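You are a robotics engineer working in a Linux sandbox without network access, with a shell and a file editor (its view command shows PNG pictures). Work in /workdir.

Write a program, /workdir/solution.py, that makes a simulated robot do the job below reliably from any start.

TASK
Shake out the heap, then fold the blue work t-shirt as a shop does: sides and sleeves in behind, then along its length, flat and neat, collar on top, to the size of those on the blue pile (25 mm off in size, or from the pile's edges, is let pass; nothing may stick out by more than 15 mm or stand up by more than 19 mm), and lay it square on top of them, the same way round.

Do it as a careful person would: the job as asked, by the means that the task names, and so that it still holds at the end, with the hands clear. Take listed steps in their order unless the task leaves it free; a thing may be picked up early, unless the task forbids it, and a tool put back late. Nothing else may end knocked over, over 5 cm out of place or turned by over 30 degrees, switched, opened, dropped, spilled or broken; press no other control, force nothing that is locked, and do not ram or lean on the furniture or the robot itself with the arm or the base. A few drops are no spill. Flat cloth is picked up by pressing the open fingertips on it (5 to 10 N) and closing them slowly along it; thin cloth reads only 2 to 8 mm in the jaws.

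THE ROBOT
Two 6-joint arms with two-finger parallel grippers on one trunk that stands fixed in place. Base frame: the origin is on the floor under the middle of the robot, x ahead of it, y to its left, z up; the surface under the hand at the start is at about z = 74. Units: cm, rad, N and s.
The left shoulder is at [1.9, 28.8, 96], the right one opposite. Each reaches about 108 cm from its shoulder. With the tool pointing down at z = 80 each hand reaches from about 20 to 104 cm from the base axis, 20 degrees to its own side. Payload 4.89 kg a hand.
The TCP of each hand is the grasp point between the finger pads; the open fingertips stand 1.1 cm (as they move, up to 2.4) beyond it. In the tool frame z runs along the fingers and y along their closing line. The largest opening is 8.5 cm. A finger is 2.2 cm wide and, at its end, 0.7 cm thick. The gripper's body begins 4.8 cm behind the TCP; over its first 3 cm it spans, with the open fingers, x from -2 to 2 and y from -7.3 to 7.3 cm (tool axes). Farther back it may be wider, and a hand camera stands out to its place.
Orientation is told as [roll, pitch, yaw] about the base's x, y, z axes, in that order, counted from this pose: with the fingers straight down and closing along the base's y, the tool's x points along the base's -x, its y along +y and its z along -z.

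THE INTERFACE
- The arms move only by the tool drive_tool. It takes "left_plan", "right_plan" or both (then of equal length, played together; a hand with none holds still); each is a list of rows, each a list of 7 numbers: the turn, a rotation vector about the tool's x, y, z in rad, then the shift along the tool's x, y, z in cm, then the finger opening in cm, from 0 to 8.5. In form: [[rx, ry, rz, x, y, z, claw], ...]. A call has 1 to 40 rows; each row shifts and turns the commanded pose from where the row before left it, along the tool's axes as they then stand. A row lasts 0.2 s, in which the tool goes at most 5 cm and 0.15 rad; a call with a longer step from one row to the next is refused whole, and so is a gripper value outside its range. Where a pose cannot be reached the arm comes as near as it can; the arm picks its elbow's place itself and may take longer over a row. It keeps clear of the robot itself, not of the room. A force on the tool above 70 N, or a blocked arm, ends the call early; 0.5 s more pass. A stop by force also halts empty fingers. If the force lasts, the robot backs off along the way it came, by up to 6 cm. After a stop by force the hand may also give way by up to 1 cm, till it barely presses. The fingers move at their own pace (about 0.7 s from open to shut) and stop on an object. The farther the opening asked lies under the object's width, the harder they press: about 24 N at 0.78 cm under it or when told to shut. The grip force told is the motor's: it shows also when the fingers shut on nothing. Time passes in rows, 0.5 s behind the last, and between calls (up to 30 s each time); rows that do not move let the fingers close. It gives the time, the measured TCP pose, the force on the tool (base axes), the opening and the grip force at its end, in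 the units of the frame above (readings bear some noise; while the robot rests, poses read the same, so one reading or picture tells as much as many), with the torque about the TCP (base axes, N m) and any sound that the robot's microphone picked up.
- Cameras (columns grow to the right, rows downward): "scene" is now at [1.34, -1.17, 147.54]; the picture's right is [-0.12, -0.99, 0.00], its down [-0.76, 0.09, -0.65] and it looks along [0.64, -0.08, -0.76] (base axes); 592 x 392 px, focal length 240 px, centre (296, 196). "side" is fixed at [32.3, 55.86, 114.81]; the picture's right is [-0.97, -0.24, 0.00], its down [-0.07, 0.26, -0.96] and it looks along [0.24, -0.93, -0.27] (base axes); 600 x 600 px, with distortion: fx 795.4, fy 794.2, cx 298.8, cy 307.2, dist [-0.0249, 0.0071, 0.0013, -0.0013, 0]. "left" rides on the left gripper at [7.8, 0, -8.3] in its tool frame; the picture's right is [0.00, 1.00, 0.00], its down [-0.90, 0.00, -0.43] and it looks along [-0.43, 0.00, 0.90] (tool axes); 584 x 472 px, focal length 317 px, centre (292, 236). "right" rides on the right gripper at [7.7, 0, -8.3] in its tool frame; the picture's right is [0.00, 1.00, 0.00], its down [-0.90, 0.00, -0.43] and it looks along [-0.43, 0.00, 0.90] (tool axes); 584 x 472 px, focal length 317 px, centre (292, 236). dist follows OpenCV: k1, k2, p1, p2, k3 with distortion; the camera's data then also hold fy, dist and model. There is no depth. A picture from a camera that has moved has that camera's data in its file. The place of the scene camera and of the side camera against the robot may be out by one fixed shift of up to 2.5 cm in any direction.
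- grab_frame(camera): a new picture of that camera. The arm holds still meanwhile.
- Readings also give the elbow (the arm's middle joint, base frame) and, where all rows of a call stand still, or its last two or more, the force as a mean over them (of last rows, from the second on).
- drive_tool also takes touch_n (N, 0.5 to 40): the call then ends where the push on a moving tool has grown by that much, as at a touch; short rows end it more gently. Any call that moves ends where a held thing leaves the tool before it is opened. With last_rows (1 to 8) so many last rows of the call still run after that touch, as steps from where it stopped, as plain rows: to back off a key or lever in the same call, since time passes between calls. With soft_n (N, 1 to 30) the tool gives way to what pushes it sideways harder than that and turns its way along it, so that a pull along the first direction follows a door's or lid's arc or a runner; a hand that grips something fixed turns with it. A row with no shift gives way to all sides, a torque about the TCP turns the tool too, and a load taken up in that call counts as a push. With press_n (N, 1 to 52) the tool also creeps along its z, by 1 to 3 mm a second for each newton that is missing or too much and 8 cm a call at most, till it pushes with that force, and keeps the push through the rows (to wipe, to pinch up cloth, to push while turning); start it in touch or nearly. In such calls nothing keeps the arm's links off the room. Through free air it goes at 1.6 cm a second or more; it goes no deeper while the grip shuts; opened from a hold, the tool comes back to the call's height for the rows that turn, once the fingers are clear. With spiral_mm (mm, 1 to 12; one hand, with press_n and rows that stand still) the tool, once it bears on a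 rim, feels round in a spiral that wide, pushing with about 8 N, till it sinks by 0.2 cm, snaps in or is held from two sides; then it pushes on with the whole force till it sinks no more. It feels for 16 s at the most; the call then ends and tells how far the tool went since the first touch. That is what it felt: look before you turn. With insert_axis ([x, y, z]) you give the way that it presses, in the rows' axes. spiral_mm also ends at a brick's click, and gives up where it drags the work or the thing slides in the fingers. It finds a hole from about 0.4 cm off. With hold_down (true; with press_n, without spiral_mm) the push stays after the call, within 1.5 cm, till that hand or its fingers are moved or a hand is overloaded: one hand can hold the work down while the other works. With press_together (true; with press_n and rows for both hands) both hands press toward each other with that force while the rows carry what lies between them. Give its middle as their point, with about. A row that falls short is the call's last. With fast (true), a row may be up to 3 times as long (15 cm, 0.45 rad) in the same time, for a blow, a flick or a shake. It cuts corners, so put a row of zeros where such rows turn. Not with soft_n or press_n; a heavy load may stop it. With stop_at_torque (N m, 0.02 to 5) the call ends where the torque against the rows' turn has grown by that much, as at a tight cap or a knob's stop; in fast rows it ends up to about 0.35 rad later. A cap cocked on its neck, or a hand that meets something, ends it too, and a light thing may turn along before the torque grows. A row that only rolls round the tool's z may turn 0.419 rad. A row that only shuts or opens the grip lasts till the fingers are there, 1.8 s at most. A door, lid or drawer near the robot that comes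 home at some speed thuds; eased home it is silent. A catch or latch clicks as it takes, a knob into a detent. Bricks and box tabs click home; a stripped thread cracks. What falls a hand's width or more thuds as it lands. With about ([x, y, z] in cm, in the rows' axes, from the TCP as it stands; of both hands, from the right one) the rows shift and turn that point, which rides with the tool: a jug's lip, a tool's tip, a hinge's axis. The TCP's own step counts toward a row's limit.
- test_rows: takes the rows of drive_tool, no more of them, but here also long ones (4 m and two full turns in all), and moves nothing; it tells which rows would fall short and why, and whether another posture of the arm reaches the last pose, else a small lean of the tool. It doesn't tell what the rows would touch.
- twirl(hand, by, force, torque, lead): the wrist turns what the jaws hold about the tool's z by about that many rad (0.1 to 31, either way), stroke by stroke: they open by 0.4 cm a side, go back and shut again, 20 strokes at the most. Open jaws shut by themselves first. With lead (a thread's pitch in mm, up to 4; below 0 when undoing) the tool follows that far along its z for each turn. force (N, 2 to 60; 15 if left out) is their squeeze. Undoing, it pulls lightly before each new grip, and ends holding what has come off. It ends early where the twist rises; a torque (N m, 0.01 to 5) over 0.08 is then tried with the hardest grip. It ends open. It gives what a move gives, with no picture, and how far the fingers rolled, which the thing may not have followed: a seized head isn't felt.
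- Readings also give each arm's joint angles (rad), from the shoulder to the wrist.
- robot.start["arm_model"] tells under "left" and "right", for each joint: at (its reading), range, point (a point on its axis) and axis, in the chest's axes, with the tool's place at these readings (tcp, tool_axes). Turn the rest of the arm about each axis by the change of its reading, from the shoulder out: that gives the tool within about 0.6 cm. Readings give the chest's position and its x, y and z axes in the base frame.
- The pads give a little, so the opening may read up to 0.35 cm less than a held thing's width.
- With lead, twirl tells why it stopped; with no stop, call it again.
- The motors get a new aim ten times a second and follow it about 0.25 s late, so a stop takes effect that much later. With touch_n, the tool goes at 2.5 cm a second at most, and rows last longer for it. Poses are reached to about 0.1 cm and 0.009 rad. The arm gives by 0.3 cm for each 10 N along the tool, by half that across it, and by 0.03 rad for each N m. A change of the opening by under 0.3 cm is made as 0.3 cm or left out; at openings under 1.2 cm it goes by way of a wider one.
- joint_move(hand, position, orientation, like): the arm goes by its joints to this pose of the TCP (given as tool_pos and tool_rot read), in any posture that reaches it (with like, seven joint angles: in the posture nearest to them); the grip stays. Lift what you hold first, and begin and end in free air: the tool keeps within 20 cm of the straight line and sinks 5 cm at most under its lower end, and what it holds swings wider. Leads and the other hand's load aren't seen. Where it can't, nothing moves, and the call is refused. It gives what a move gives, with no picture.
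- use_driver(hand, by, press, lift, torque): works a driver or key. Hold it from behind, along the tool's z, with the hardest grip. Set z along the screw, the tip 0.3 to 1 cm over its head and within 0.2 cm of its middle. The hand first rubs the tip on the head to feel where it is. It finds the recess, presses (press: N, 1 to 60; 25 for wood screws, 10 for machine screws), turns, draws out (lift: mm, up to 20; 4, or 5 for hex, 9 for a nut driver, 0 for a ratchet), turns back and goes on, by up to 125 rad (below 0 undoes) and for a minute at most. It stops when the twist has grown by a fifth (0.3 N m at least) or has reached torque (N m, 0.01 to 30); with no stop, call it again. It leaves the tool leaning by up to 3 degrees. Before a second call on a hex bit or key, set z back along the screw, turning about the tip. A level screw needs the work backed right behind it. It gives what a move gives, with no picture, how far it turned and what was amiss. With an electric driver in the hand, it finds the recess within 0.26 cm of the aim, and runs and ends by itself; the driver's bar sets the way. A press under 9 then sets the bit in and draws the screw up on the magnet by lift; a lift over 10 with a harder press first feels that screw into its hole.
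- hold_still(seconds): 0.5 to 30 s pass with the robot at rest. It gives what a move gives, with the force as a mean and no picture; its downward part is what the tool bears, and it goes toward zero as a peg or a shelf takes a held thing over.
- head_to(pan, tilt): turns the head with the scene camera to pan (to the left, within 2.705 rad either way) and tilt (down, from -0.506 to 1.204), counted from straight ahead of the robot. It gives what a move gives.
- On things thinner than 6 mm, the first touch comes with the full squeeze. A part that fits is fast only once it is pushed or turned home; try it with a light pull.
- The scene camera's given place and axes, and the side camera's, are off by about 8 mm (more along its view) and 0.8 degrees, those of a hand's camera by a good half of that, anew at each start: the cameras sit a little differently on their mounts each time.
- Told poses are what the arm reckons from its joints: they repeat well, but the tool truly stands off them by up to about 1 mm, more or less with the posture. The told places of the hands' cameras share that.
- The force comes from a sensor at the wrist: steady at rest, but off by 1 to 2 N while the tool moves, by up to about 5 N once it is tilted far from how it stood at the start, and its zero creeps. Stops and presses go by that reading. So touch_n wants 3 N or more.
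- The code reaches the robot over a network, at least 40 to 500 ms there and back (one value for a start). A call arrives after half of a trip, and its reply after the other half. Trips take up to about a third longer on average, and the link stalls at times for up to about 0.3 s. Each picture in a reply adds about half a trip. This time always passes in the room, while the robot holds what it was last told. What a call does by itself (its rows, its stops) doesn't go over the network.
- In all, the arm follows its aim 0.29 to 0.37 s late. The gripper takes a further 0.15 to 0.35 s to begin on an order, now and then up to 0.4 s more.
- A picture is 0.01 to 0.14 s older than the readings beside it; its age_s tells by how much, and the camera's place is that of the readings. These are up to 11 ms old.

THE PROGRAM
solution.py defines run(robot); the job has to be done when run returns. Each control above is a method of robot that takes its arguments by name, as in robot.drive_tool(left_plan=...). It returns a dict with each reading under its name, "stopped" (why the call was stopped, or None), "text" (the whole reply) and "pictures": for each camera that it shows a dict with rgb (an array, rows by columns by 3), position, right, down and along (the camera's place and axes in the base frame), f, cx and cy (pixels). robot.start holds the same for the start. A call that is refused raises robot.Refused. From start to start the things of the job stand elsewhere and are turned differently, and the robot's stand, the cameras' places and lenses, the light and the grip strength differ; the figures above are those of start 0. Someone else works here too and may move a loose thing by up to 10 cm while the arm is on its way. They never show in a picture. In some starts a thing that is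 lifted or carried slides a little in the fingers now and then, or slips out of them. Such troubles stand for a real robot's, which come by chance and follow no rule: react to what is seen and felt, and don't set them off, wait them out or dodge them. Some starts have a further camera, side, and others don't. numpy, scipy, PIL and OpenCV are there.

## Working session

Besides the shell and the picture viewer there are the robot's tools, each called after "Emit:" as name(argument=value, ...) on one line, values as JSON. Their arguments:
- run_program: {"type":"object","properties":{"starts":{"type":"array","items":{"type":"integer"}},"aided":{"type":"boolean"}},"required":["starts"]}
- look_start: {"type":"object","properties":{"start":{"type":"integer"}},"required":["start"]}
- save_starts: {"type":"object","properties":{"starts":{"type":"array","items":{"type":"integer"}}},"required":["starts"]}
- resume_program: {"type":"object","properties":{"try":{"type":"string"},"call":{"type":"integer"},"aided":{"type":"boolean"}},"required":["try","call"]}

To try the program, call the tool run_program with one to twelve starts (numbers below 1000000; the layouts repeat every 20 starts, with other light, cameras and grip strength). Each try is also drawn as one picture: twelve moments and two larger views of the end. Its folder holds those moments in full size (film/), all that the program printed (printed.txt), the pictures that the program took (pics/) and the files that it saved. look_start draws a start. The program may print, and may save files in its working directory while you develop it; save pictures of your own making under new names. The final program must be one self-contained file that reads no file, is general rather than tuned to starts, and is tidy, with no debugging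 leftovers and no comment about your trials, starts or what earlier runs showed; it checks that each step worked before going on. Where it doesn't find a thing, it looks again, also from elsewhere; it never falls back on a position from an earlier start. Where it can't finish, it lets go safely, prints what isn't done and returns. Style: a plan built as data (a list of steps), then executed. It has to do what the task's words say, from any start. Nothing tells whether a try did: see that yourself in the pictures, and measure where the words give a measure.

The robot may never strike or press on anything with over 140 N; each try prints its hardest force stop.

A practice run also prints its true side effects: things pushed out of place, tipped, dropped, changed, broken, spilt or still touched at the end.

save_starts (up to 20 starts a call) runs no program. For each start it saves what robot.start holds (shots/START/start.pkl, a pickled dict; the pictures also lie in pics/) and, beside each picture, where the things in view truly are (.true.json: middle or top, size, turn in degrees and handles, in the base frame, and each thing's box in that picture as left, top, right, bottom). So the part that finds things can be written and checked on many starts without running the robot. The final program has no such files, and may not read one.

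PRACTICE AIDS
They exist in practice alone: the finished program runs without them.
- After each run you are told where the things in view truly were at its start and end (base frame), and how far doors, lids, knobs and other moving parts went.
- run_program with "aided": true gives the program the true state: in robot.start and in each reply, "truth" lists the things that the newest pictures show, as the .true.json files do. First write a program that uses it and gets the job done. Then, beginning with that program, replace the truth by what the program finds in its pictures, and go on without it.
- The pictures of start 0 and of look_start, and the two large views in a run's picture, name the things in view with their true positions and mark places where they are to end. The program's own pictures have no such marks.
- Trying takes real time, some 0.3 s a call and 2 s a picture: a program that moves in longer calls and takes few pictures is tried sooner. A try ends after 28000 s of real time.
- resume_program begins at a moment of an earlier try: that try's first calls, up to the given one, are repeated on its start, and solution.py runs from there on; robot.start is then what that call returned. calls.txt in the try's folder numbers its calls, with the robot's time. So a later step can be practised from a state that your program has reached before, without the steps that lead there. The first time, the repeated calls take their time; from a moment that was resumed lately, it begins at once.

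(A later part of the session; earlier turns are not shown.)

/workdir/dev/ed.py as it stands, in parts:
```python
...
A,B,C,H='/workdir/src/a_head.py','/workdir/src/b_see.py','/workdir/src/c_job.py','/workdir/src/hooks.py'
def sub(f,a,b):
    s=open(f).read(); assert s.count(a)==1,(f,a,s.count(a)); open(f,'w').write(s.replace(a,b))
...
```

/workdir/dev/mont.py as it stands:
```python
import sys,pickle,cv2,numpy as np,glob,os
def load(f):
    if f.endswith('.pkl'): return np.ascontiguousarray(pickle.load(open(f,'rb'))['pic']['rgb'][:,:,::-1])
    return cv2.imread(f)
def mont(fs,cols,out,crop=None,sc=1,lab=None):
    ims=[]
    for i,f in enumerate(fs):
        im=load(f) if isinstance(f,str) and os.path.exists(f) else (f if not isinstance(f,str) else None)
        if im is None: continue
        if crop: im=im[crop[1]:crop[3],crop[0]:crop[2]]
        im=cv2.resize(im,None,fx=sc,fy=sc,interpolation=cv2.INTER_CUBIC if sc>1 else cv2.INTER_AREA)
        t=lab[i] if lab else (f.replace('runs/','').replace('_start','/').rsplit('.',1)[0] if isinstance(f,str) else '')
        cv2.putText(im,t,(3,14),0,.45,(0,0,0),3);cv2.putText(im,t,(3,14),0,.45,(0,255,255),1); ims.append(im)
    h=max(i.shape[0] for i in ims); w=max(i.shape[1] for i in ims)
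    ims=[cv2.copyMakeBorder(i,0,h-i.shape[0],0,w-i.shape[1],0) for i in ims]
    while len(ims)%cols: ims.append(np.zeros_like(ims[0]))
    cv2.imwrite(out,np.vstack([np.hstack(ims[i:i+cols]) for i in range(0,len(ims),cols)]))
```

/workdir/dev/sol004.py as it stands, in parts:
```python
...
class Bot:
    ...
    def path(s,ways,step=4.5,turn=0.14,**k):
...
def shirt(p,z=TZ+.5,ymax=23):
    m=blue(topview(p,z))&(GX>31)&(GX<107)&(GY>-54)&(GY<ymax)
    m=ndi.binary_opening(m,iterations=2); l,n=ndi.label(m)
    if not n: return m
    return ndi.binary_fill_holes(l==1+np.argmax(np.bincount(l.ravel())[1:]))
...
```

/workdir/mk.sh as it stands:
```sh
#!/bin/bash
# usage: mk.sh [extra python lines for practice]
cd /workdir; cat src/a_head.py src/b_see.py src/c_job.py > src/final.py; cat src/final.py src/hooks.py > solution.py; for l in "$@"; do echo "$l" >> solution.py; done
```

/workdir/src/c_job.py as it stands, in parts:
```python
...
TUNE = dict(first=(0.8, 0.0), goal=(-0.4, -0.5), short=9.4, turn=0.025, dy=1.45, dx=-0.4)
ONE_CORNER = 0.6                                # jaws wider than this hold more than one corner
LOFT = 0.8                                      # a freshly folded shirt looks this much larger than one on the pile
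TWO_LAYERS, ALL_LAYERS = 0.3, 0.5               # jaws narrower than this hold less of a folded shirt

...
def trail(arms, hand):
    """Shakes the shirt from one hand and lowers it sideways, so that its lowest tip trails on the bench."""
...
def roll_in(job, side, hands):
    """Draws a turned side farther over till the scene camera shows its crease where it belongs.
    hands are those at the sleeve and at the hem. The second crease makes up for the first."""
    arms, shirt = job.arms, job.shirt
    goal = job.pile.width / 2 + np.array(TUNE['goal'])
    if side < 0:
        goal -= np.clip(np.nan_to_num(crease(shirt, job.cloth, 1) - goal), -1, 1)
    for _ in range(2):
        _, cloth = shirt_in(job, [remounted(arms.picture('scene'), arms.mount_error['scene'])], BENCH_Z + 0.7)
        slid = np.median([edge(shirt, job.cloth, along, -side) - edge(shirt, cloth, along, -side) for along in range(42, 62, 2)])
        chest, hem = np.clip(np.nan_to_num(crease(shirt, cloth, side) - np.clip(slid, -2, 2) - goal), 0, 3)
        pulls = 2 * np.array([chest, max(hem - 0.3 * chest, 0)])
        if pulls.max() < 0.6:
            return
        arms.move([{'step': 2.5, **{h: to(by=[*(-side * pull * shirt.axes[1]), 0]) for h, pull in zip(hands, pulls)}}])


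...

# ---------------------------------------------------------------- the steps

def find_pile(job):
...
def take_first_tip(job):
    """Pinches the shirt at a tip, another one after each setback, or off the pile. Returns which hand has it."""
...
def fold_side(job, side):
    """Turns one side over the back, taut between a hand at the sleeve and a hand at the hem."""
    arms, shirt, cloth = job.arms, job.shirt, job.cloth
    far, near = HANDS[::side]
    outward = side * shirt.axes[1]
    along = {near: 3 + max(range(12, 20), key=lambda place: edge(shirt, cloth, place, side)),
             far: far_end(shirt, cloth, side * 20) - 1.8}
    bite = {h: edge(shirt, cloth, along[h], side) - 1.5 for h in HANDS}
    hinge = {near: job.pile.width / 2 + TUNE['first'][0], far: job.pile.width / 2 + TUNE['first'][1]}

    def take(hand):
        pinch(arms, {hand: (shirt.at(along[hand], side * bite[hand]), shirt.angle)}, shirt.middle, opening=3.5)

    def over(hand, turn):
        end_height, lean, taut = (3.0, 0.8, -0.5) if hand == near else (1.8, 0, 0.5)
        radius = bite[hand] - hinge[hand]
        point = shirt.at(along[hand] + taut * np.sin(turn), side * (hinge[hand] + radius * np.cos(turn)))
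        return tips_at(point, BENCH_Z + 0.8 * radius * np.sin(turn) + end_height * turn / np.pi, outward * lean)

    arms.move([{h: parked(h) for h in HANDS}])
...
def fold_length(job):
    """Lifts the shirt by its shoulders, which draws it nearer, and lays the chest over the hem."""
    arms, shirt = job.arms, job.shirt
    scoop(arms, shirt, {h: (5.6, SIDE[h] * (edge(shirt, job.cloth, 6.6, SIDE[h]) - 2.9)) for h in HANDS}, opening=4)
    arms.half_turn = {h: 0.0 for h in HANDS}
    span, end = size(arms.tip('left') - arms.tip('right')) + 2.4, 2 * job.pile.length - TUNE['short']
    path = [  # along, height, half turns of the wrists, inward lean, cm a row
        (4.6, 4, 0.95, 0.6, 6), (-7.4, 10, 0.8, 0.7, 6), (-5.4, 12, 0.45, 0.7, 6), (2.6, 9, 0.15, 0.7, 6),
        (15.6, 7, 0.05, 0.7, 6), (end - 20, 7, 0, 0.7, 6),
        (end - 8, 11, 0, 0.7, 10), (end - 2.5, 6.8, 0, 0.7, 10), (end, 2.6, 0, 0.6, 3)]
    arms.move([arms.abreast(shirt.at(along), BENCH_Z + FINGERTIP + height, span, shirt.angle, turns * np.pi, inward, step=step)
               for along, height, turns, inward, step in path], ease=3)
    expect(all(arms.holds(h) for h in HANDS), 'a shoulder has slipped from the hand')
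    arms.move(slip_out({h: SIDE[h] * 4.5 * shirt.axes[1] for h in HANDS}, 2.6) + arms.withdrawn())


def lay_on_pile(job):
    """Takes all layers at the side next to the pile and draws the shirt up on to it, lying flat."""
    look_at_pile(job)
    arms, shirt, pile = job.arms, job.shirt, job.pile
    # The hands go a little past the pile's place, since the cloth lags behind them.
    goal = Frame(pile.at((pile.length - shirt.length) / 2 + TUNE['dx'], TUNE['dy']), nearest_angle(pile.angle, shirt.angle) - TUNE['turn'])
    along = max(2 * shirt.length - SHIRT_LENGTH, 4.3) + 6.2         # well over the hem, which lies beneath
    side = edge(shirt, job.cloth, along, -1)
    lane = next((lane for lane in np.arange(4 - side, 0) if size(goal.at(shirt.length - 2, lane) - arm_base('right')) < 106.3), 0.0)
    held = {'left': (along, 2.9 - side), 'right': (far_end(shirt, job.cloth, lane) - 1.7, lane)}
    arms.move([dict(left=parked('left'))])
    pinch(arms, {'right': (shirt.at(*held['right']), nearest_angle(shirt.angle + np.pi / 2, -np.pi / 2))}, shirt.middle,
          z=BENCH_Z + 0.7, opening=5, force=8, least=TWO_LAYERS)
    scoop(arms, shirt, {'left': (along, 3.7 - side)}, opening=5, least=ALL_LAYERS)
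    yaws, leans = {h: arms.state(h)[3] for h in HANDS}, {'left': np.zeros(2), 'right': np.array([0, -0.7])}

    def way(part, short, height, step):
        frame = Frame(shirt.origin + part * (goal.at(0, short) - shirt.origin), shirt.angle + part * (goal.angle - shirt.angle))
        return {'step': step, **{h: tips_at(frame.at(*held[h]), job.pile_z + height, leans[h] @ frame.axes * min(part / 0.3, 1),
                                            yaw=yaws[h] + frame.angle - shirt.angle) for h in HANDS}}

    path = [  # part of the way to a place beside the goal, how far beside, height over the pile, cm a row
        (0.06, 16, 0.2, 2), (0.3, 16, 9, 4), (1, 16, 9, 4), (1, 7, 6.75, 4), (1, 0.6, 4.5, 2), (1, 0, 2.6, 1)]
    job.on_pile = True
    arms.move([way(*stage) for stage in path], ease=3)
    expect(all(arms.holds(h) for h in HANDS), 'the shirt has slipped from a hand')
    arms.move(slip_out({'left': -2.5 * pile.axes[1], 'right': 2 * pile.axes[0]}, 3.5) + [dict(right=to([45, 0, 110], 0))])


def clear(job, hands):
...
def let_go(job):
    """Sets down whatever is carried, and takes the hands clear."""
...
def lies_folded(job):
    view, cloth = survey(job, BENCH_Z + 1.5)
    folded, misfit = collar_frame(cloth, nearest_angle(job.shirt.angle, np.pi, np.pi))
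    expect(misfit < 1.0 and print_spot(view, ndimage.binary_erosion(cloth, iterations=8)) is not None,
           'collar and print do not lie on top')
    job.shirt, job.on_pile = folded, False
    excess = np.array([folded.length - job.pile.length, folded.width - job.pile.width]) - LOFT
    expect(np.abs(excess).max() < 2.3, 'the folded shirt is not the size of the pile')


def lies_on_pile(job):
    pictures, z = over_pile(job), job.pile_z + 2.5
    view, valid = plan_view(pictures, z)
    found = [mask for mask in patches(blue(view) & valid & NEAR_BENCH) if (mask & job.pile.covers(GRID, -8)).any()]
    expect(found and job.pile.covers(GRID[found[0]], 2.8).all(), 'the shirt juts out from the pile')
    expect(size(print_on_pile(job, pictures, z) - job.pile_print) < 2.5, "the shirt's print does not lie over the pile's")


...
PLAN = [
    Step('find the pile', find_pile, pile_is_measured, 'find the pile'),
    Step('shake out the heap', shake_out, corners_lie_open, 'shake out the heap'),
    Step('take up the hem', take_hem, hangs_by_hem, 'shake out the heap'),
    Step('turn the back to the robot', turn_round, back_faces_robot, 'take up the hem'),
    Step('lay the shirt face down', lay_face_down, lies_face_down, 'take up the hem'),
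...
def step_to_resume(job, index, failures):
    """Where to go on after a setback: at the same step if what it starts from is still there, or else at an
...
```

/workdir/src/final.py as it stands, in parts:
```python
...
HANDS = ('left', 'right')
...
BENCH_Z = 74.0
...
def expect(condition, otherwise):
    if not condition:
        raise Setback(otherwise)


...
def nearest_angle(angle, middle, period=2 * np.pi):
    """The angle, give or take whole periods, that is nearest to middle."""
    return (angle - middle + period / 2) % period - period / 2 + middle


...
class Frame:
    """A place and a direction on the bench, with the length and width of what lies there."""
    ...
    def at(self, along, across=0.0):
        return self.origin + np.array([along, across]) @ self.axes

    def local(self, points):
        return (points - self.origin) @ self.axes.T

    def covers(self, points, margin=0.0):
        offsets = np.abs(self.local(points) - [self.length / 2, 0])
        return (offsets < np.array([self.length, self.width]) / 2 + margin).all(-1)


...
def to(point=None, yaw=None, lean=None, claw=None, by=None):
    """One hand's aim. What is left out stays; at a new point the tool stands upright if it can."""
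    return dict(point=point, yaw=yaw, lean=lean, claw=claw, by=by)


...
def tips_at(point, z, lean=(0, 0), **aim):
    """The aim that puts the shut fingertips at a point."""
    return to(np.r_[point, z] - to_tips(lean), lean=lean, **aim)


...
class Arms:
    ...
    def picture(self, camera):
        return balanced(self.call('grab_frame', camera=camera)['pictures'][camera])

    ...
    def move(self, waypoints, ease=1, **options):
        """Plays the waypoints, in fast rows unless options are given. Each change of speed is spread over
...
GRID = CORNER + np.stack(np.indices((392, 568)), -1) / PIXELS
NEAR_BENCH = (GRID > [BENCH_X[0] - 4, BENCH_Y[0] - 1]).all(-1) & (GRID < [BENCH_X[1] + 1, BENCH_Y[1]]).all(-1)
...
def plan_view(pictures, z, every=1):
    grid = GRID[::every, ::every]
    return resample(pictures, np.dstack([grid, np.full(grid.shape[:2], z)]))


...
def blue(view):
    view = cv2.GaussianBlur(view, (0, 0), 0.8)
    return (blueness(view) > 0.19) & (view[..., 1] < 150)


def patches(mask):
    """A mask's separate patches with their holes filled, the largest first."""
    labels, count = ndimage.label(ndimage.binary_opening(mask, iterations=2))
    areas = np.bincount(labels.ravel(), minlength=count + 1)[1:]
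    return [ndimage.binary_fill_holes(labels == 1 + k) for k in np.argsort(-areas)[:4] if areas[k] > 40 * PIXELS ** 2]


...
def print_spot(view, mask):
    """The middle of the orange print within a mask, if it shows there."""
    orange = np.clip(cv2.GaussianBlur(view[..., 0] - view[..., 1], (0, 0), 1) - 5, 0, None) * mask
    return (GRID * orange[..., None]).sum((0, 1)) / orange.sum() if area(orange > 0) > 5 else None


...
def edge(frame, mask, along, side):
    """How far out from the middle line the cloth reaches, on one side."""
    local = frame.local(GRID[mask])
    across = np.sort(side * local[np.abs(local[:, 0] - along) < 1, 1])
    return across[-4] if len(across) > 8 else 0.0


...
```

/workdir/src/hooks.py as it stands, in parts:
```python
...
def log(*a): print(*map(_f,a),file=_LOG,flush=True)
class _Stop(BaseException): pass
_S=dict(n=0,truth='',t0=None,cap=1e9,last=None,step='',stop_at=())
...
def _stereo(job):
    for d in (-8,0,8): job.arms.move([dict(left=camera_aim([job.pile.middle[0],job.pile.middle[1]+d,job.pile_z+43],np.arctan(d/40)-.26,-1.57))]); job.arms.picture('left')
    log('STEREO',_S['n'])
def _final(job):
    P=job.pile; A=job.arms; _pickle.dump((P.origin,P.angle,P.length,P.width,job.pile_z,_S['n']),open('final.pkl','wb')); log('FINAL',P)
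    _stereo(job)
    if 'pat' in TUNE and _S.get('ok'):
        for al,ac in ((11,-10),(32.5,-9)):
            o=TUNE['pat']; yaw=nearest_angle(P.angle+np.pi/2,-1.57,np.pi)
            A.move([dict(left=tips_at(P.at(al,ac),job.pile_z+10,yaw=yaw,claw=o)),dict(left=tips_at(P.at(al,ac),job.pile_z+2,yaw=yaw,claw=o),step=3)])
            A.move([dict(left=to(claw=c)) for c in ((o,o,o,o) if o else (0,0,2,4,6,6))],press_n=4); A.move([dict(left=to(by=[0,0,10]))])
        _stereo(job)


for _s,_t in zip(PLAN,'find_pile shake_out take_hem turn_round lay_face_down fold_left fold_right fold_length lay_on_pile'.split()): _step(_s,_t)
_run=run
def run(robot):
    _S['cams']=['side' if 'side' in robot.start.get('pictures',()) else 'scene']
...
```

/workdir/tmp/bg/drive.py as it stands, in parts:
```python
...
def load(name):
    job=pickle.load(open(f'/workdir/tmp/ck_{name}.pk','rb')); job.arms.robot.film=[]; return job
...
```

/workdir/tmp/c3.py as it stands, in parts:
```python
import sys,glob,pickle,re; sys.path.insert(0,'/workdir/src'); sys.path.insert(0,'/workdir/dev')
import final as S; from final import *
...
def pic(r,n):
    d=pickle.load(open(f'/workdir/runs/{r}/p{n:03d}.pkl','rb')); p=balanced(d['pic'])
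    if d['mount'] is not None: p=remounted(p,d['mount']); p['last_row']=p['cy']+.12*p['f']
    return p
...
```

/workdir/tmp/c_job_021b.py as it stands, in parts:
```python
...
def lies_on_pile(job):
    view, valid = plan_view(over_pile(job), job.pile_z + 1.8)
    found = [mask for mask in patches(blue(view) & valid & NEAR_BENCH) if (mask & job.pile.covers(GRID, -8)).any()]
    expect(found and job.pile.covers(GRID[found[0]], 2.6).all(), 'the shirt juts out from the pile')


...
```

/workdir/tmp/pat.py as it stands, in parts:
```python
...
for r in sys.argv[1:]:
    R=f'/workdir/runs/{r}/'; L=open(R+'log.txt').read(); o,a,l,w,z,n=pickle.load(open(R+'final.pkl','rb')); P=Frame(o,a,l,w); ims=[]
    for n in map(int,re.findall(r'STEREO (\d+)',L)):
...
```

View /workdir/tmp/b.png

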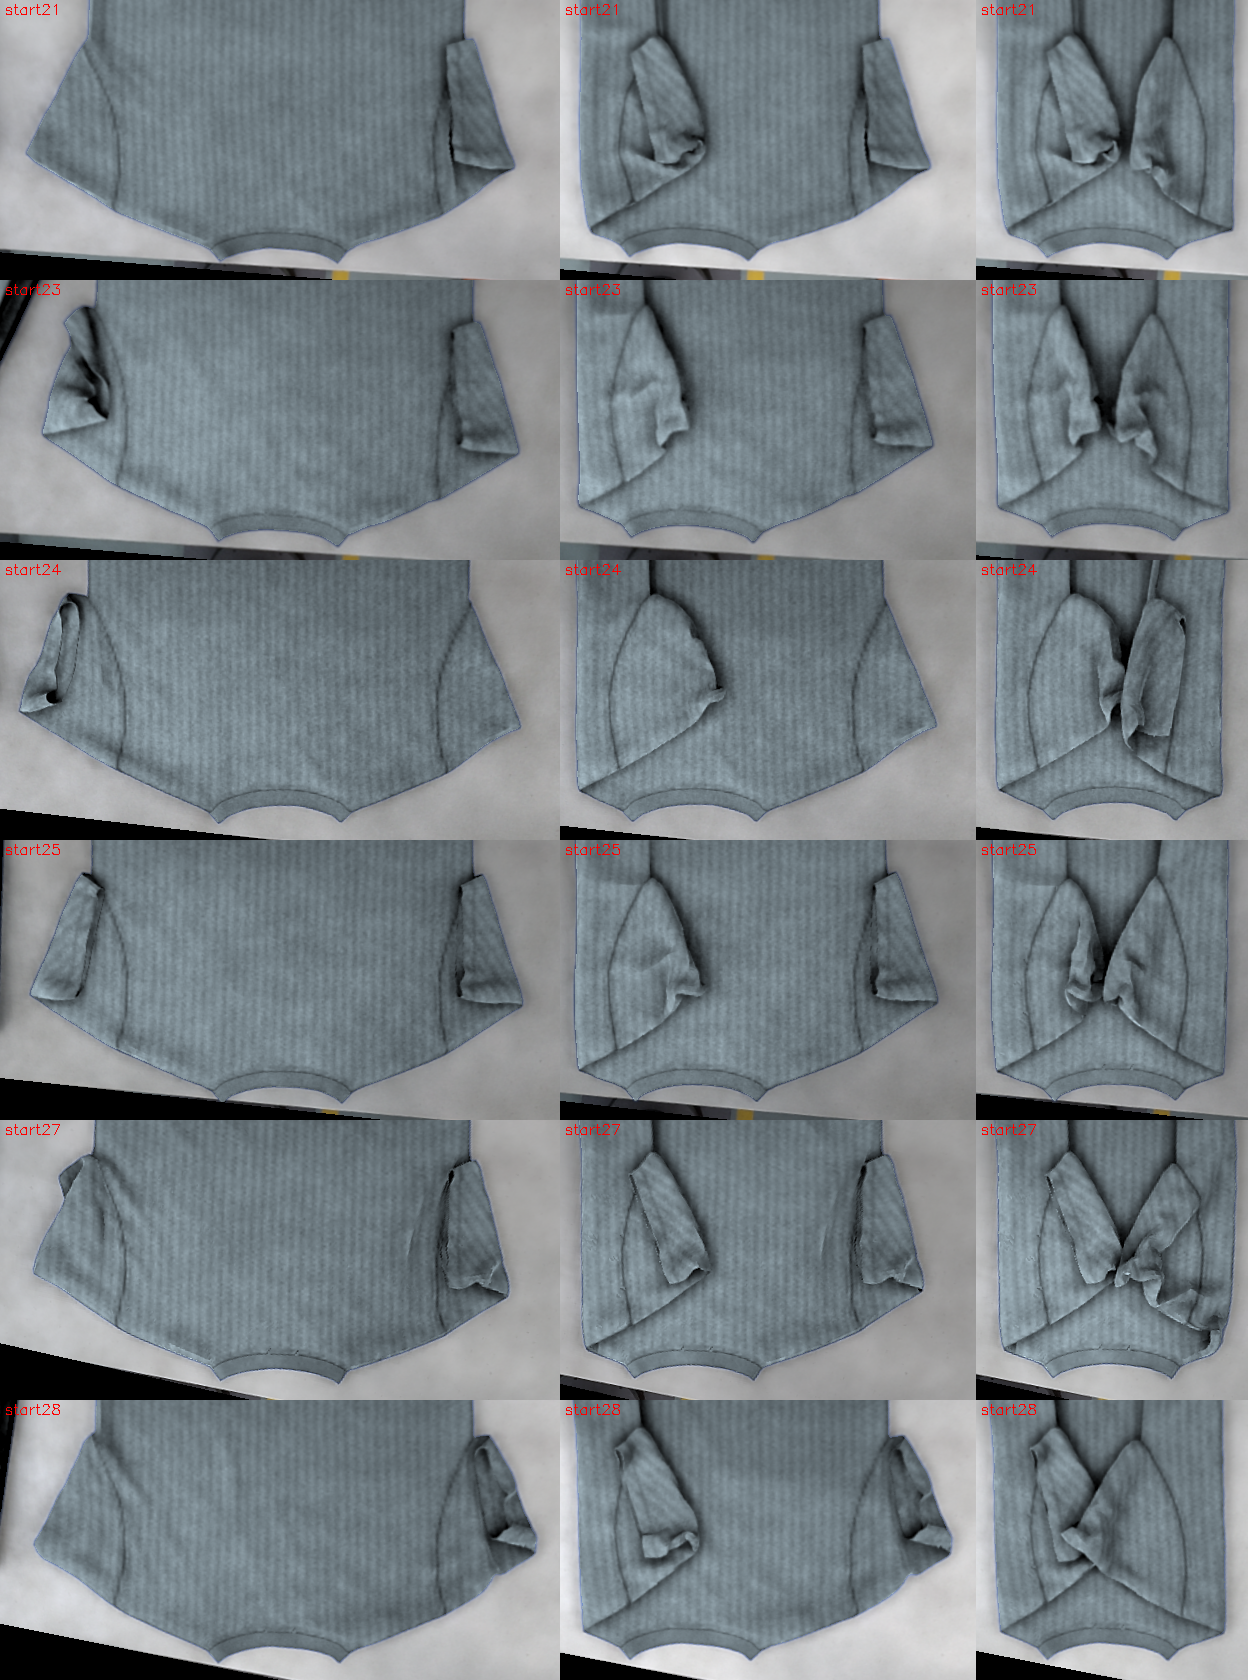

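View /workdir/tmp/a.png

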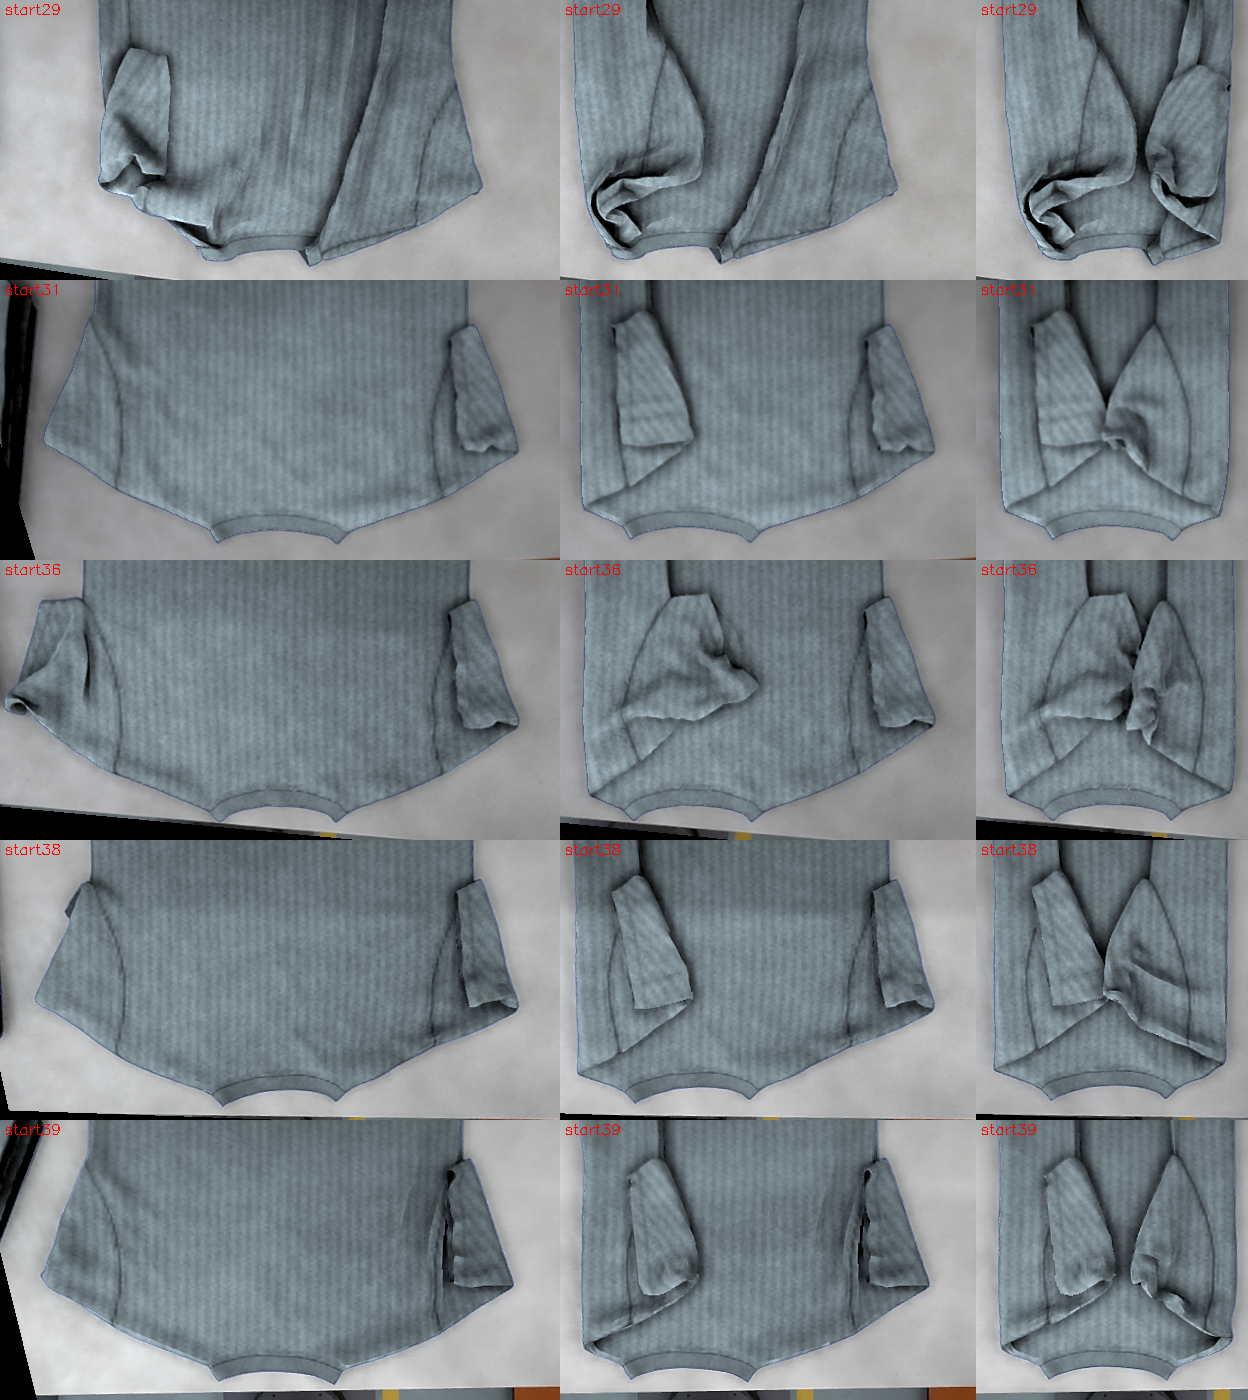

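```bash
cd /workdir; cat > tmp/pr2.py <<'E'
import sys,glob,os,re; sys.path.insert(0,'/workdir/tmp'); sys.path.insert(0,'/workdir/dev')
from c3 import *
for R in sorted(glob.glob('/workdir/runs/%s_*/final.pkl'%sys.argv[1])):
    r=R.split('/')[-2]; o,a,l,w,z,n=pickle.load(open(R,'rb')); P=Frame(o,a,l,w); T=open(R.replace('final.pkl','log.txt')).read()
    S_=list(map(float,re.findall(r'STEP lay_on_pile F\((\S+?),(\S+?),(\S+?)deg,(\S+?)x(\S+?)\)',T)[-1]))
    def mask(dz):
        v,ok=plan_view([pic(r,n-2),pic(r,n)],z+dz); return v,ok,[m for m in patches(blue(v)&ok&NEAR_BENCH) if (m&P.covers(GRID,-8)).any()][0]
    v,ok,m=mask(1.5); s=print_spot(*(lambda t:(t[0],t[1]&P.covers(GRID,-4)))(mask(3.6))); L=P.local(GRID[m])
    E=np.array([[edge(P,m,al,sd) for al in (6,12,20,31)] for sd in (-1,1)])-14.3
    print(r,'pile %.0f rot %5.1f size %.1f %.1f'%(np.degrees(a)-180,nearest_angle(np.degrees(a)-S_[2],0,360),S_[3],S_[4]),'print',np.round(P.local(s),1),'along',np.round([L[:,0].min(),L[:,0].max()-l],1),'L',np.round(E[0],1),'R',np.round(E[1],1))
E
python tmp/pr2.py '02[23]'; diff <(grep TUNE tmp/c_job_022.py | head -1) <(grep TUNE src/c_job.py | head -1)
```

```text
022_start21 pile 8 rot   3.7 size 36.6 29.7 print [15.5 -0.8] along [-0.5  0.6] L [1.2 1.2 0.5 0.7] R [1.8 1.4 1.2 0.6]
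022_start23 pile -18 rot -25.5 size 38.1 29.9 print [18.3 -1.3] along [1.5 3.1] L [0.5 0.2 1.3 1.4] R [-0.2  0.2 -0.1 -0.9]
022_start24 pile 16 rot  12.5 size 35.7 28.4 print [15.5 -0.2] along [-0.   0.3] L [0.8 0.4 0.3 0.5] R [-0.4 -0.8 -0.7 -0.8]
022_start25 pile 7 rot   2.1 size 37.0 30.2 print [15.5 -1.5] along [-0.9  0.3] L [1.3 1.4 1.8 1.2] R [-0.8  0.2  0.4  0.4]
022_start27 pile 4 rot  -8.4 size 37.7 30.1 print [16.8 -1.2] along [0.3 1.9] L [0.6 1.  1.1 1.5] R [1.2 1.5 0.9 0.3]
022_start28 pile 5 rot  -5.7 size 36.2 29.9 print [15.4  0.3] along [-1.1 -0.4] L [0.9 1.4 0.8 0.6] R [1.2 1.4 1.2 0.9]
022_start36 pile 12 rot   7.3 size 36.8 28.6 print [16.6 -0.7] along [0.5 1.1] L [-0.5  0.1 -0.1  0.1] R [ 0.1  0.3  0.2 -0.7]
022_start38 pile 8 rot  10.5 size 36.9 30.2 print [15.5  1. ] along [-0.4  0.7] L [0.1 0.5 0.9 0.9] R [1.6 1.4 1.  0.3]
022_start39 pile -18 rot -19.3 size 37.0 29.9 print [19.3 -1.6] along [1.5 2.1] L [ 0.1  0.5  0.3 -0.4] R [-0.8  0.9  0.7 -0.4]
023_start43 pile -18 rot -19.7 size 37.0 28.7 print [16.7  0.3] along [0.7 2.4] L [-1.1 -0.9 -0.8 -0.2] R [1.1 1.6 0.9 0.1]
023_start46 pile -5 rot  -4.9 size 37.8 28.6 print [15.4 -0.2] along [-0.7  1.3] L [1.2 0.9 0.4 0.2] R [-0.9 -0.3 -0.4 -0.4]
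023_start49 pile 12 rot   6.2 size 36.5 26.7 print [15.3  0.2] along [-0.3  0.8] L [-0.6 -0.7 -0.9 -0.6] R [-0.9 -1.  -1.3 -0.8]
023_start50 pile 14 rot   3.0 size 37.3 26.1 print [15.2  1.4] along [-0.   1.6] L [-1.1 -1.1 -1.6 -1.3] R [-0.8 -0.6 -0.3 -0.6]
023_start51 pile -6 rot  -4.8 size 37.9 28.9 print [16.9 -0.8] along [0.5 2.2] L [ 0.8  0.8  0.7 -0.1] R [ 0.6  1.1  0.6 -0.1]
023_start52 pile -2 rot -10.6 size 34.7 28.6 print [15.9 -0.3] along [ 0.2 -0.7] L [ 0.7  0.7  0.2 -0.2] R [-0.2 -0.   0.2  0.1]
023_start55 pile 6 rot   1.0 size 37.0 28.3 print [17.1 -0.4] along [0.6 3.5] L [-1.  -1.  -1.3 -0.6] R [-0.5  2.1  3.7  1. ]
023_start57 pile 3 rot  -2.2 size 36.1 27.7 print [15.5 -1.1] along [-1.4 -0.2] L [ 0.6  0.9  0.  -0.2] R [-0.8 -0.9 -1.  -0.4]
023_start59 pile -18 rot -14.9 size 37.8 29.2 print [17.1  0.9] along [0.9 2.3] L [-1.1  0.1 -0.3 -0.1] R [2.7 1.8 1.2 0.2]
023_start63 pile -18 rot -22.7 size 37.2 29.7 print [16.5  0.3] along [-0.4  0.9] L [1.  1.3 0.6 0.1] R [0.3 0.5 0.6 0.6]
023_start79 pile -18 rot -13.6 size 34.4 27.6 print [17.3 -0.3] along [1.1 0.3] L [-1.  -1.  -1.1 -0.7] R [ 1.4  1.   0.6 -0.5]
1c1
< TUNE = dict(first=(1.5, 0.4), goal=(0.2, -0.1), short=9.4, turn=0.045, dy=1.7, dx=-0.4)
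---
> TUNE = dict(first=(0.8, 0.0), goal=(-0.4, -0.5), short=9.4, turn=0.025, dy=1.45, dx=-0.4)
```

```bash
cd /workdir; grep -vE "^#[0-9]+ t=" runs/023_start42/log.txt | cut -c1-210 | sed -n '8,200p'; python - <<'E'
import sys,glob,cv2; sys.path.insert(0,'/workdir/dev')
from mont import mont
fs=sorted(glob.glob('/workdir/runs/023_start42/h*.jpg'))+['/workdir/runs/023_start51/'+f.split('/')[-1] for f in sorted(glob.glob('/workdir/runs/023_start51/h*.jpg'))[-2:]]+sorted(glob.glob('/workdir/runs/023_start59/h*.jpg'))[-2:]
print(fs); mont([cv2.resize(cv2.imread(f),None,fx=1.3,fy=1.3) for f in fs],7,'/workdir/tmp/a.png')
E
```

```text
  pile F(77.5,40.1,177.5deg,36.3x27.6) 77.0
  mount [0.0,2.1,-8.3,-3.7,-3.5,-4.4]
  neck (F(77.6,40.4,178.0deg,0.0x0.0),0.47)
  collar (F(77.6,39.9,178.0deg,35.9x27.5),0.47) ((14.1,13.9),(13.8,14.0),(13.7,13.5),(13.5,13.3),(13.5,13.1))
  pile F(77.6,39.9,178.0deg,35.9x27.5) 77.81
  print [16.6,-0.3]
STEP shake_out None
  pinch (right) (([51.8,-15.9],-0.58))
#39 pic scene [157.0,[[43.3,-7.3,80.5],[50.9,2.3,102.8],[44.2,-1.7,154.7],[54.1,-1.1,90.1]],[42.4,-6.2,123.1],0.07]
  hangs 79.25
#41 pic scene [111.6,[[51.7,10.2,74.2],[57.5,-10.6,76.5],[56.5,-31.1,110.2],[57.9,-4.7,74.1]],[56.0,-31.2,76.2],0.19]
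#43 pic left [111.6,[[51.7,10.2,74.2],[57.5,-10.6,76.5],[56.5,-31.1,110.3],[57.9,-4.7,74.1]],[56.1,-31.5,76.3],0.19]
  pinch (left) (([51.3,8.3],0.16))
#47 pic scene [157.3,[[46.7,-2.4,155.5],[49.6,-7.6,111.8],[39.8,2.6,77.9],[46.4,-7.7,102.6]],[46.3,-5.2,86.9],0.08]
  hangs 87.75
#49 pic scene [111.3,[[58.7,20.2,109.7],[60.6,9.1,74.2],[50.8,-18.0,74.1],[53.2,-4.6,76.5]],[53.0,-17.3,77.4],0.23]
#51 pic right [111.3,[[58.7,20.1,109.7],[60.6,9.1,74.2],[50.8,-18.0,74.1],[53.1,-4.6,76.5]],[53.0,-17.3,77.4],0.23]
  pinch (right) (([47.2,-22.0],-0.24))
#57 pic scene [150.3,[[46.0,30.7,147.7],[46.6,12.0,107.2],[45.7,-38.1,129.9],[49.8,-5.6,117.3]],[47.8,-31.3,142.4],0.15]
  hangs 39.75
  hang 39.75 False 67.81 print False
#61 pic left [78.6,[[90.6,27.1,75.2],[51.0,5.6,74.8],[74.6,-45.2,74.1],[65.8,-11.4,74.1]],[87.3,-35.8,74.2],0.52]
  pairs ((2.78,[[92.2,27.8],[51.5,6.0]]),(1.31,[[92.2,27.8],[73.0,-45.5]]),(1.27,[[92.2,27.8],[68.5,-32.5]]))
STEP take_hem None
  pinch (left,right) (([91.4,26.7],-1.07),([52.8,5.6],2.07))
SETBACK take_hem stopped in row 11 (left hand): the held thing left the tool; the commanded pose is now the measured one
#73 pic left [82.3,[[48.1,-14.5,78.9],[76.2,-12.1,74.6],[37.2,1.0,74.1],[50.2,-11.9,74.1]],[42.5,-20.9,74.2],0.25]
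  neck (F(77.4,40.3,178.5deg,0.0x0.0),0.46)
  collar (F(77.4,40.0,178.5deg,35.8x27.6),0.46) ((14.2,14.1),(13.8,14.0),(13.7,13.5),(13.4,13.1),(13.5,13.2))
  pile F(77.4,40.0,178.5deg,35.8x27.6) 77.81
  pairs ((1.26,[[33.2,2.2],[48.0,-26.8]]),(1.05,[[33.2,2.2],[58.5,-26.5]]),(0.67,[[48.0,-26.8],[73.8,-6.2]]))
STEP take_hem None
  pinch (left,right) (([34.3,1.3],-2.65),([48.6,-25.5],0.49))
  pinch (right) (([48.7,-24.5],0.49))
#88 pic scene [150.2,[[44.5,-18.2,97.4],[47.4,1.3,99.0],[43.0,15.4,145.1],[42.4,-23.5,117.6]],[39.7,-0.8,125.4],0.13]
  hangs 51.25
  hang 51.25 False 35.66 print False
#92 pic left [79.3,[[45.2,-29.7,74.2],[49.8,-11.0,74.2],[91.8,2.0,77.9],[65.1,-34.8,76.1]],[75.9,-11.8,78.1],0.56]
  pairs ((0.54,[[94.5,-26.0],[44.2,2.5]]),(0.51,[[99.2,4.0],[44.2,2.5]]),(0.44,[[92.8,-30.0],[44.2,2.5]]))
SETBACK take_hem no pair of corners lies open
  neck (F(77.4,40.5,178.5deg,0.0x0.0),0.43)
  collar (F(77.4,40.0,178.5deg,35.8x27.6),0.43) ((14.2,14.1),(13.8,14.0),(13.7,13.5),(13.4,13.1),(13.3,13.2))
  pile F(77.4,40.0,178.5deg,35.8x27.6) 77.81
STEP shake_out None
  pinch (right) (([96.4,2.5],-0.53))
#111 pic scene [156.9,[[43.4,-3.1,83.3],[43.9,4.3,102.7],[42.4,-5.4,155.1],[49.0,-4.6,94.4]],[41.1,-8.6,129.3],0.08]
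  hangs 83.0
#113 pic scene [112.8,[[45.6,1.8,74.2],[48.0,-8.8,77.4],[54.5,-33.5,111.8],[55.8,-10.7,74.1]],[52.9,-36.0,84.2],0.22]
#115 pic left [112.7,[[45.6,1.8,74.2],[48.0,-8.8,77.4],[54.5,-33.5,111.7],[55.8,-10.7,74.1]],[53.0,-36.0,84.1],0.22]
  pinch (left) (([48.1,4.0],0.27))
#119 pic scene [156.4,[[44.3,-1.5,153.4],[41.6,-6.2,116.3],[41.0,-9.9,81.5],[54.8,-3.6,100.5]],[43.8,2.1,83.5],0.08]
  hangs 83.5
#121 pic scene [111.3,[[56.1,21.0,109.3],[48.0,18.4,76.1],[43.7,-22.7,74.1],[61.1,4.1,74.1]],[50.7,-15.5,74.2],0.24]
#123 pic right [111.2,[[56.2,21.0,109.3],[48.0,18.4,76.1],[43.7,-22.7,74.1],[61.1,4.1,74.1]],[50.7,-15.5,74.2],0.24]
  pinch (right) (([47.0,-24.5],-0.24))
#129 pic scene [150.6,[[45.7,36.1,146.1],[41.6,7.7,119.6],[46.2,-41.8,145.4],[47.3,3.8,103.3]],[48.3,-28.8,122.0],0.14]
  hangs 43.25
  hang 43.25 False 72.39 print False
#133 pic left [78.5,[[86.9,31.3,74.3],[63.7,3.5,75.3],[86.3,-43.4,75.5],[48.3,-0.9,74.6]],[67.2,-33.5,74.2],0.59]
  pairs ((1.85,[[48.2,0.5],[73.0,-39.0]]),(1.66,[[48.2,0.5],[92.8,-44.8]]),(1.52,[[48.2,0.5],[94.2,-42.2]]))
STEP take_hem None
  pinch (left,right) (([49.5,0.6],-2.58),([73.6,-37.8],0.56))
#141 pic scene [149.2,[[41.4,22.9,94.9],[47.2,-13.1,80.4],[39.5,-23.1,118.2],[45.9,20.5,147.8]],[45.3,-18.1,148.5],0.09]
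  hangs 66.75
  hang 66.75 False 48.49 print False
CAP
['/workdir/runs/023_start42/h039.jpg', '/workdir/runs/023_start42/h047.jpg', '/workdir/runs/023_start42/h057.jpg', '/workdir/runs/023_start42/h088.jpg', '/workdir/runs/023_start42/h111.jpg', '/workdir/runs/023_start42/h119.jpg', '/workdir/runs/023_start42/h129.jpg', '/workdir/runs/023_start42/h141.jpg', '/workdir/runs/023_start51/h069.jpg', '/workdir/runs/023_start51/h081.jpg', '/workdir/runs/023_start59/h069.jpg', '/workdir/runs/023_start59/h081.jpg']
```

View /workdir/tmp/a.png

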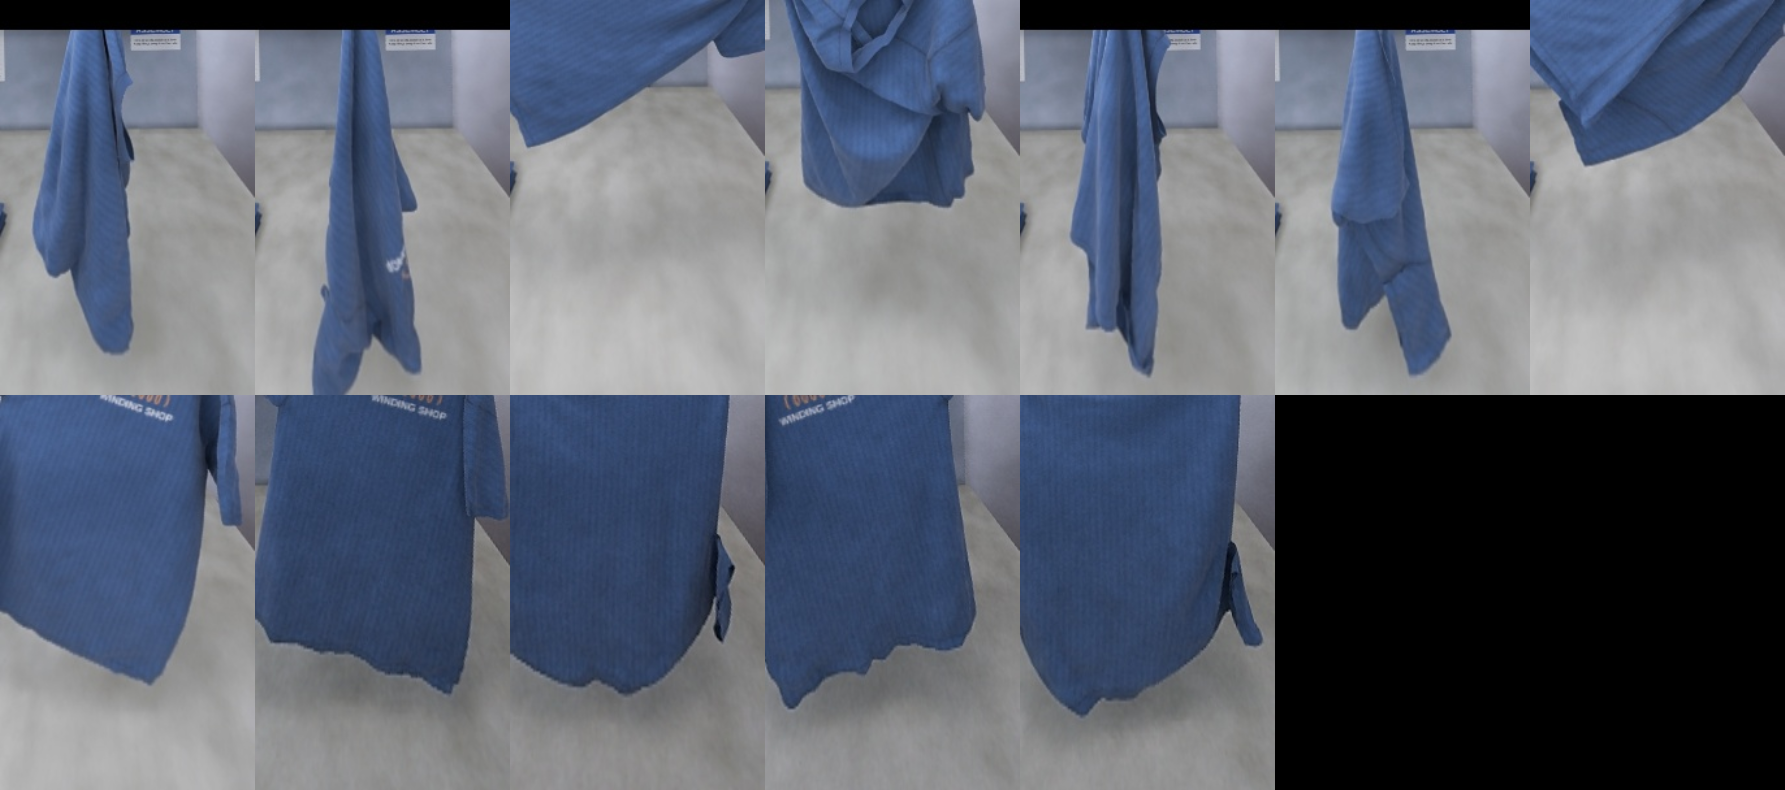

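```bash
cd /workdir; cat dev/ed.py; cat > tmp/e24.py <<'E'
import sys; sys.path.insert(0,'/workdir/dev')
from ed import *
sub(C,"TUNE = dict(first=(0.8, 0.0), goal=(-0.4, -0.5), short=9.4, turn=0.025, dy=1.45, dx=-0.4)\n","TUNE = dict(depth=1.5, arch=(0.55, 1))\n")
sub(C,"LOFT = 0.8                                      # a freshly folded shirt looks this much larger than one on the pile\n",
      "LOFT = np.array([1.3, 0.6])                     # a fresh fold looks this much longer and wider than one on the pile\n")
sub(C,"goal = job.pile.width / 2 + np.array(TUNE['goal'])","goal = job.pile.width / 2 - np.array([0.4, 0.5])")
sub(C,"""    bite = {h: edge(shirt, cloth, along[h], side) - 1.5 for h in HANDS}
    hinge = {near: job.pile.width / 2 + TUNE['first'][0], far: job.pile.width / 2 + TUNE['first'][1]}
""","""    bite = {h: edge(shirt, cloth, along[h], side) - (TUNE['depth'] if h == near else 1.5) for h in HANDS}
    hinge = {near: job.pile.width / 2 + 0.8, far: job.pile.width / 2}
""")
sub(C,"""        end_height, lean, taut = (3.0, 0.8, -0.5) if hand == near else (1.8, 0, 0.5)
        radius = bite[hand] - hinge[hand]
        point = shirt.at(along[hand] + taut * np.sin(turn), side * (hinge[hand] + radius * np.cos(turn)))
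        return tips_at(point, BENCH_Z + 0.8 * radius * np.sin(turn) + end_height * turn / np.pi, outward * lean)
""","""        # The sleeve comes in low, so that its cuff trails and does not land on edge.
        arch, end_height, lean, taut = (TUNE['arch'][0] * (1 + TUNE['arch'][1] * np.cos(turn)), 3.0, 0.8, -0.5) if hand == near else (0.8, 1.8, 0, 0.5)
        radius = bite[hand] - hinge[hand]
        point = shirt.at(along[hand] + taut * np.sin(turn), side * (hinge[hand] + radius * np.cos(turn)))
        return tips_at(point, BENCH_Z + arch * radius * np.sin(turn) + end_height * turn / np.pi, outward * lean)
""")
sub(C,"2 * job.pile.length - TUNE['short']","2 * job.pile.length - 8.6")
sub(C,"""    # The hands go a little past the pile's place, since the cloth lags behind them.
    goal = Frame(pile.at((pile.length - shirt.length) / 2 + TUNE['dx'], TUNE['dy']), nearest_angle(pile.angle, shirt.angle) - TUNE['turn'])
""","""    # The hands stop a little short: the held edge falls forward when they open. In a turn the cloth lags.
    turn = nearest_angle(pile.angle - shirt.angle, 0)
    goal = Frame(pile.at((pile.length - shirt.length) / 2 - 0.4 + 2.5 * turn, 1.5 + 1.5 * turn), shirt.angle + 0.96 * turn - 0.026)
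""")
sub(C,"""3.5) + [dict(right=to([45, 0, 110], 0))])
""","""3.5) + [dict(right=to([45, 0, 110], 0))])
    pat(job, [pile.at(along - 1, -10.5), pile.at(pile.length - 3.2, lane + 0.5)])
""")
sub(C,"""# ---------------------------------------------------------------- the steps
""","""def pat(job, spots):
    \"\"\"Presses the open fingertips lightly on the shirt on the pile, to flatten what the jaws have raised.\"\"\"
    yaw = nearest_angle(job.pile.angle + np.pi / 2, -np.pi / 2, np.pi)
    job.arms.move([dict(left=tips_at(spot, job.pile_z + height, yaw=yaw, claw=6), step=step, rows=2)
                   for spot in spots for height, step in ((10, 11), (1.3, 3), (1.3, 3), (10, 4))])


# ---------------------------------------------------------------- the steps
""")
sub(C,"expect(np.abs(excess).max() < 2.3,","expect(np.abs(excess).max() < 2.2,")
sub(C,"job.pile.covers(GRID[found[0]], 2.8)","job.pile.covers(GRID[found[0]], 2.6)")
s=open(H).read(); i=s.index("    if 'pat' in TUNE and _S.get('ok'):"); j=s.index("\n\nfor _s,_t in zip(PLAN")
s=s[:i]+"""    if 'pat' in TUNE and _S.get('ok'):
        pat(job,[P.at(*s) for s in TUNE['pat']]); _stereo(job)
    if _S.get('redo') and A.reading['t']<_S['redo']:
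        let_go(job); log('REDO at',step_to_resume(job,8,1)); hand=take_first_tip(job); trail(A,hand); A.picture('scene'); log('REDONE',hand); raise _Stop()
"""+s[j:]; open(H,'w').write(s)
E
python tmp/e24.py; ./mk.sh "_S.update(cap=290,go_on=['evenly','size of','flat','sleeve','face up','lie on top','juts','print'],profile=1,redo=9999,by_start=[dict(pat=[(16,4.5),(16,-4.5)])])"; cat tmp/s9.py | head -70; cat tmp/k1.py | head -40
```

```text
import re
A,B,C,H='/workdir/src/a_head.py','/workdir/src/b_see.py','/workdir/src/c_job.py','/workdir/src/hooks.py'
def sub(f,a,b):
    s=open(f).read(); assert s.count(a)==1,(f,a,s.count(a)); open(f,'w').write(s.replace(a,b))
def subdef(f,name,new):
    s=open(f).read(); m=re.search(r'^def '+name+r'\(.*?(?=^\S|\Z)',s,re.S|re.M); assert m,name
    open(f,'w').write(s[:m.start()]+(new.strip('\n')+'\n\n\n' if new.strip() else '')+s[m.end():])
import sys,os,time; sys.path.insert(0,'/workdir/dev'); sys.path.insert(0,'/workdir/tmp/loc')
from sim import *
n=int(sys.argv[1]); W=f'/workdir/tmp/m{n%2}'; os.makedirs(W,exist_ok=True); os.chdir(W); os.system('rm -f *.pkl *.jpg')
import solution as S
m=Sim(n,flip=bool(int(sys.argv[2])),c=1.4,dead=.3); m.cl.place([35,-9],0.1); ims=[shot(m,3.3)]; t=time.time(); m.verbose=0
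g0=m.grab_frame; err=np.random.default_rng(n).normal(size=6)*[1.3,1.3,1.5,.012,.012,.012]; print(np.round(-err*[10,10,10,1e3,1e3,1e3]))
def gf(camera):
    o=g0(camera)
    if camera=='scene': o['pictures'][camera]=S.remounted(o['pictures'][camera],err)
    return o
m.grab_frame=gf
def lay(job): job.shirt=S.Frame(np.array([99.5,-4.]),.1)
for k in (1,2,3): S.PLAN[k].do=S.PLAN[k].check=lambda job:0
S.PLAN[4].do=lay; S.MOST_SETBACKS=0
for st in S.PLAN[5:]:
    def g(job,do=st.do,name=st.name):
        try: do(job)
        finally: ims.append(shot(m,3.3)); print(name,round(m.t),round(time.time()-t),flush=True); mont(ims,5,f'/workdir/tmp/s{n%2}.png')
    st.do=g
S.run(m)
import sys; sys.path.insert(0,'/workdir/dev'); sys.path.insert(0,'/workdir/src'); sys.path.insert(0,'/workdir/tmp')
from kmock import *
import final as S, lanes
S.look_at_pile=lambda job:0
class M(KMock):
    def rep(s,**k):
        o=KMock.rep(s,**k)
        for h in ARM: o[h+'_grip_width']=max(s.w[h],.8)
        return o
for n,sh in [(11,(103.6,-6.3,176.6,35.2)),(19,(101.4,-3.2,180.8,37)),(3,(101.1,-2,187.5,38.1)),(3,(104,1.6,192,36)),(19,(98,-7,176,38.5)),(4,(104,-7,176,35)),(0,(98,2,193,38.5)),(6,(103,2,178,35))]:
    t=lanes.PILES[n]; a=np.radians(t[1]+270); c=np.array(t[0][:2]); print('==',n,sh)
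    m=M(0,None); job=S.Job(S.Arms(m)); job.pile=S.Frame(c-17.9*S.heading(a),a,35.8,27.5); job.pile_z=77.8
    job.shirt=S.Frame(np.array(sh[:2]),np.radians(sh[2]),sh[3],29); job.cloth=job.shirt.covers(S.GRID)
    S.over_pile.__globals__['hand_picture']=lambda *a:0; S.over_pile(job)
    S.lay_on_pile(job); S.over_pile(job); S.clear(job,S.HANDS)
```

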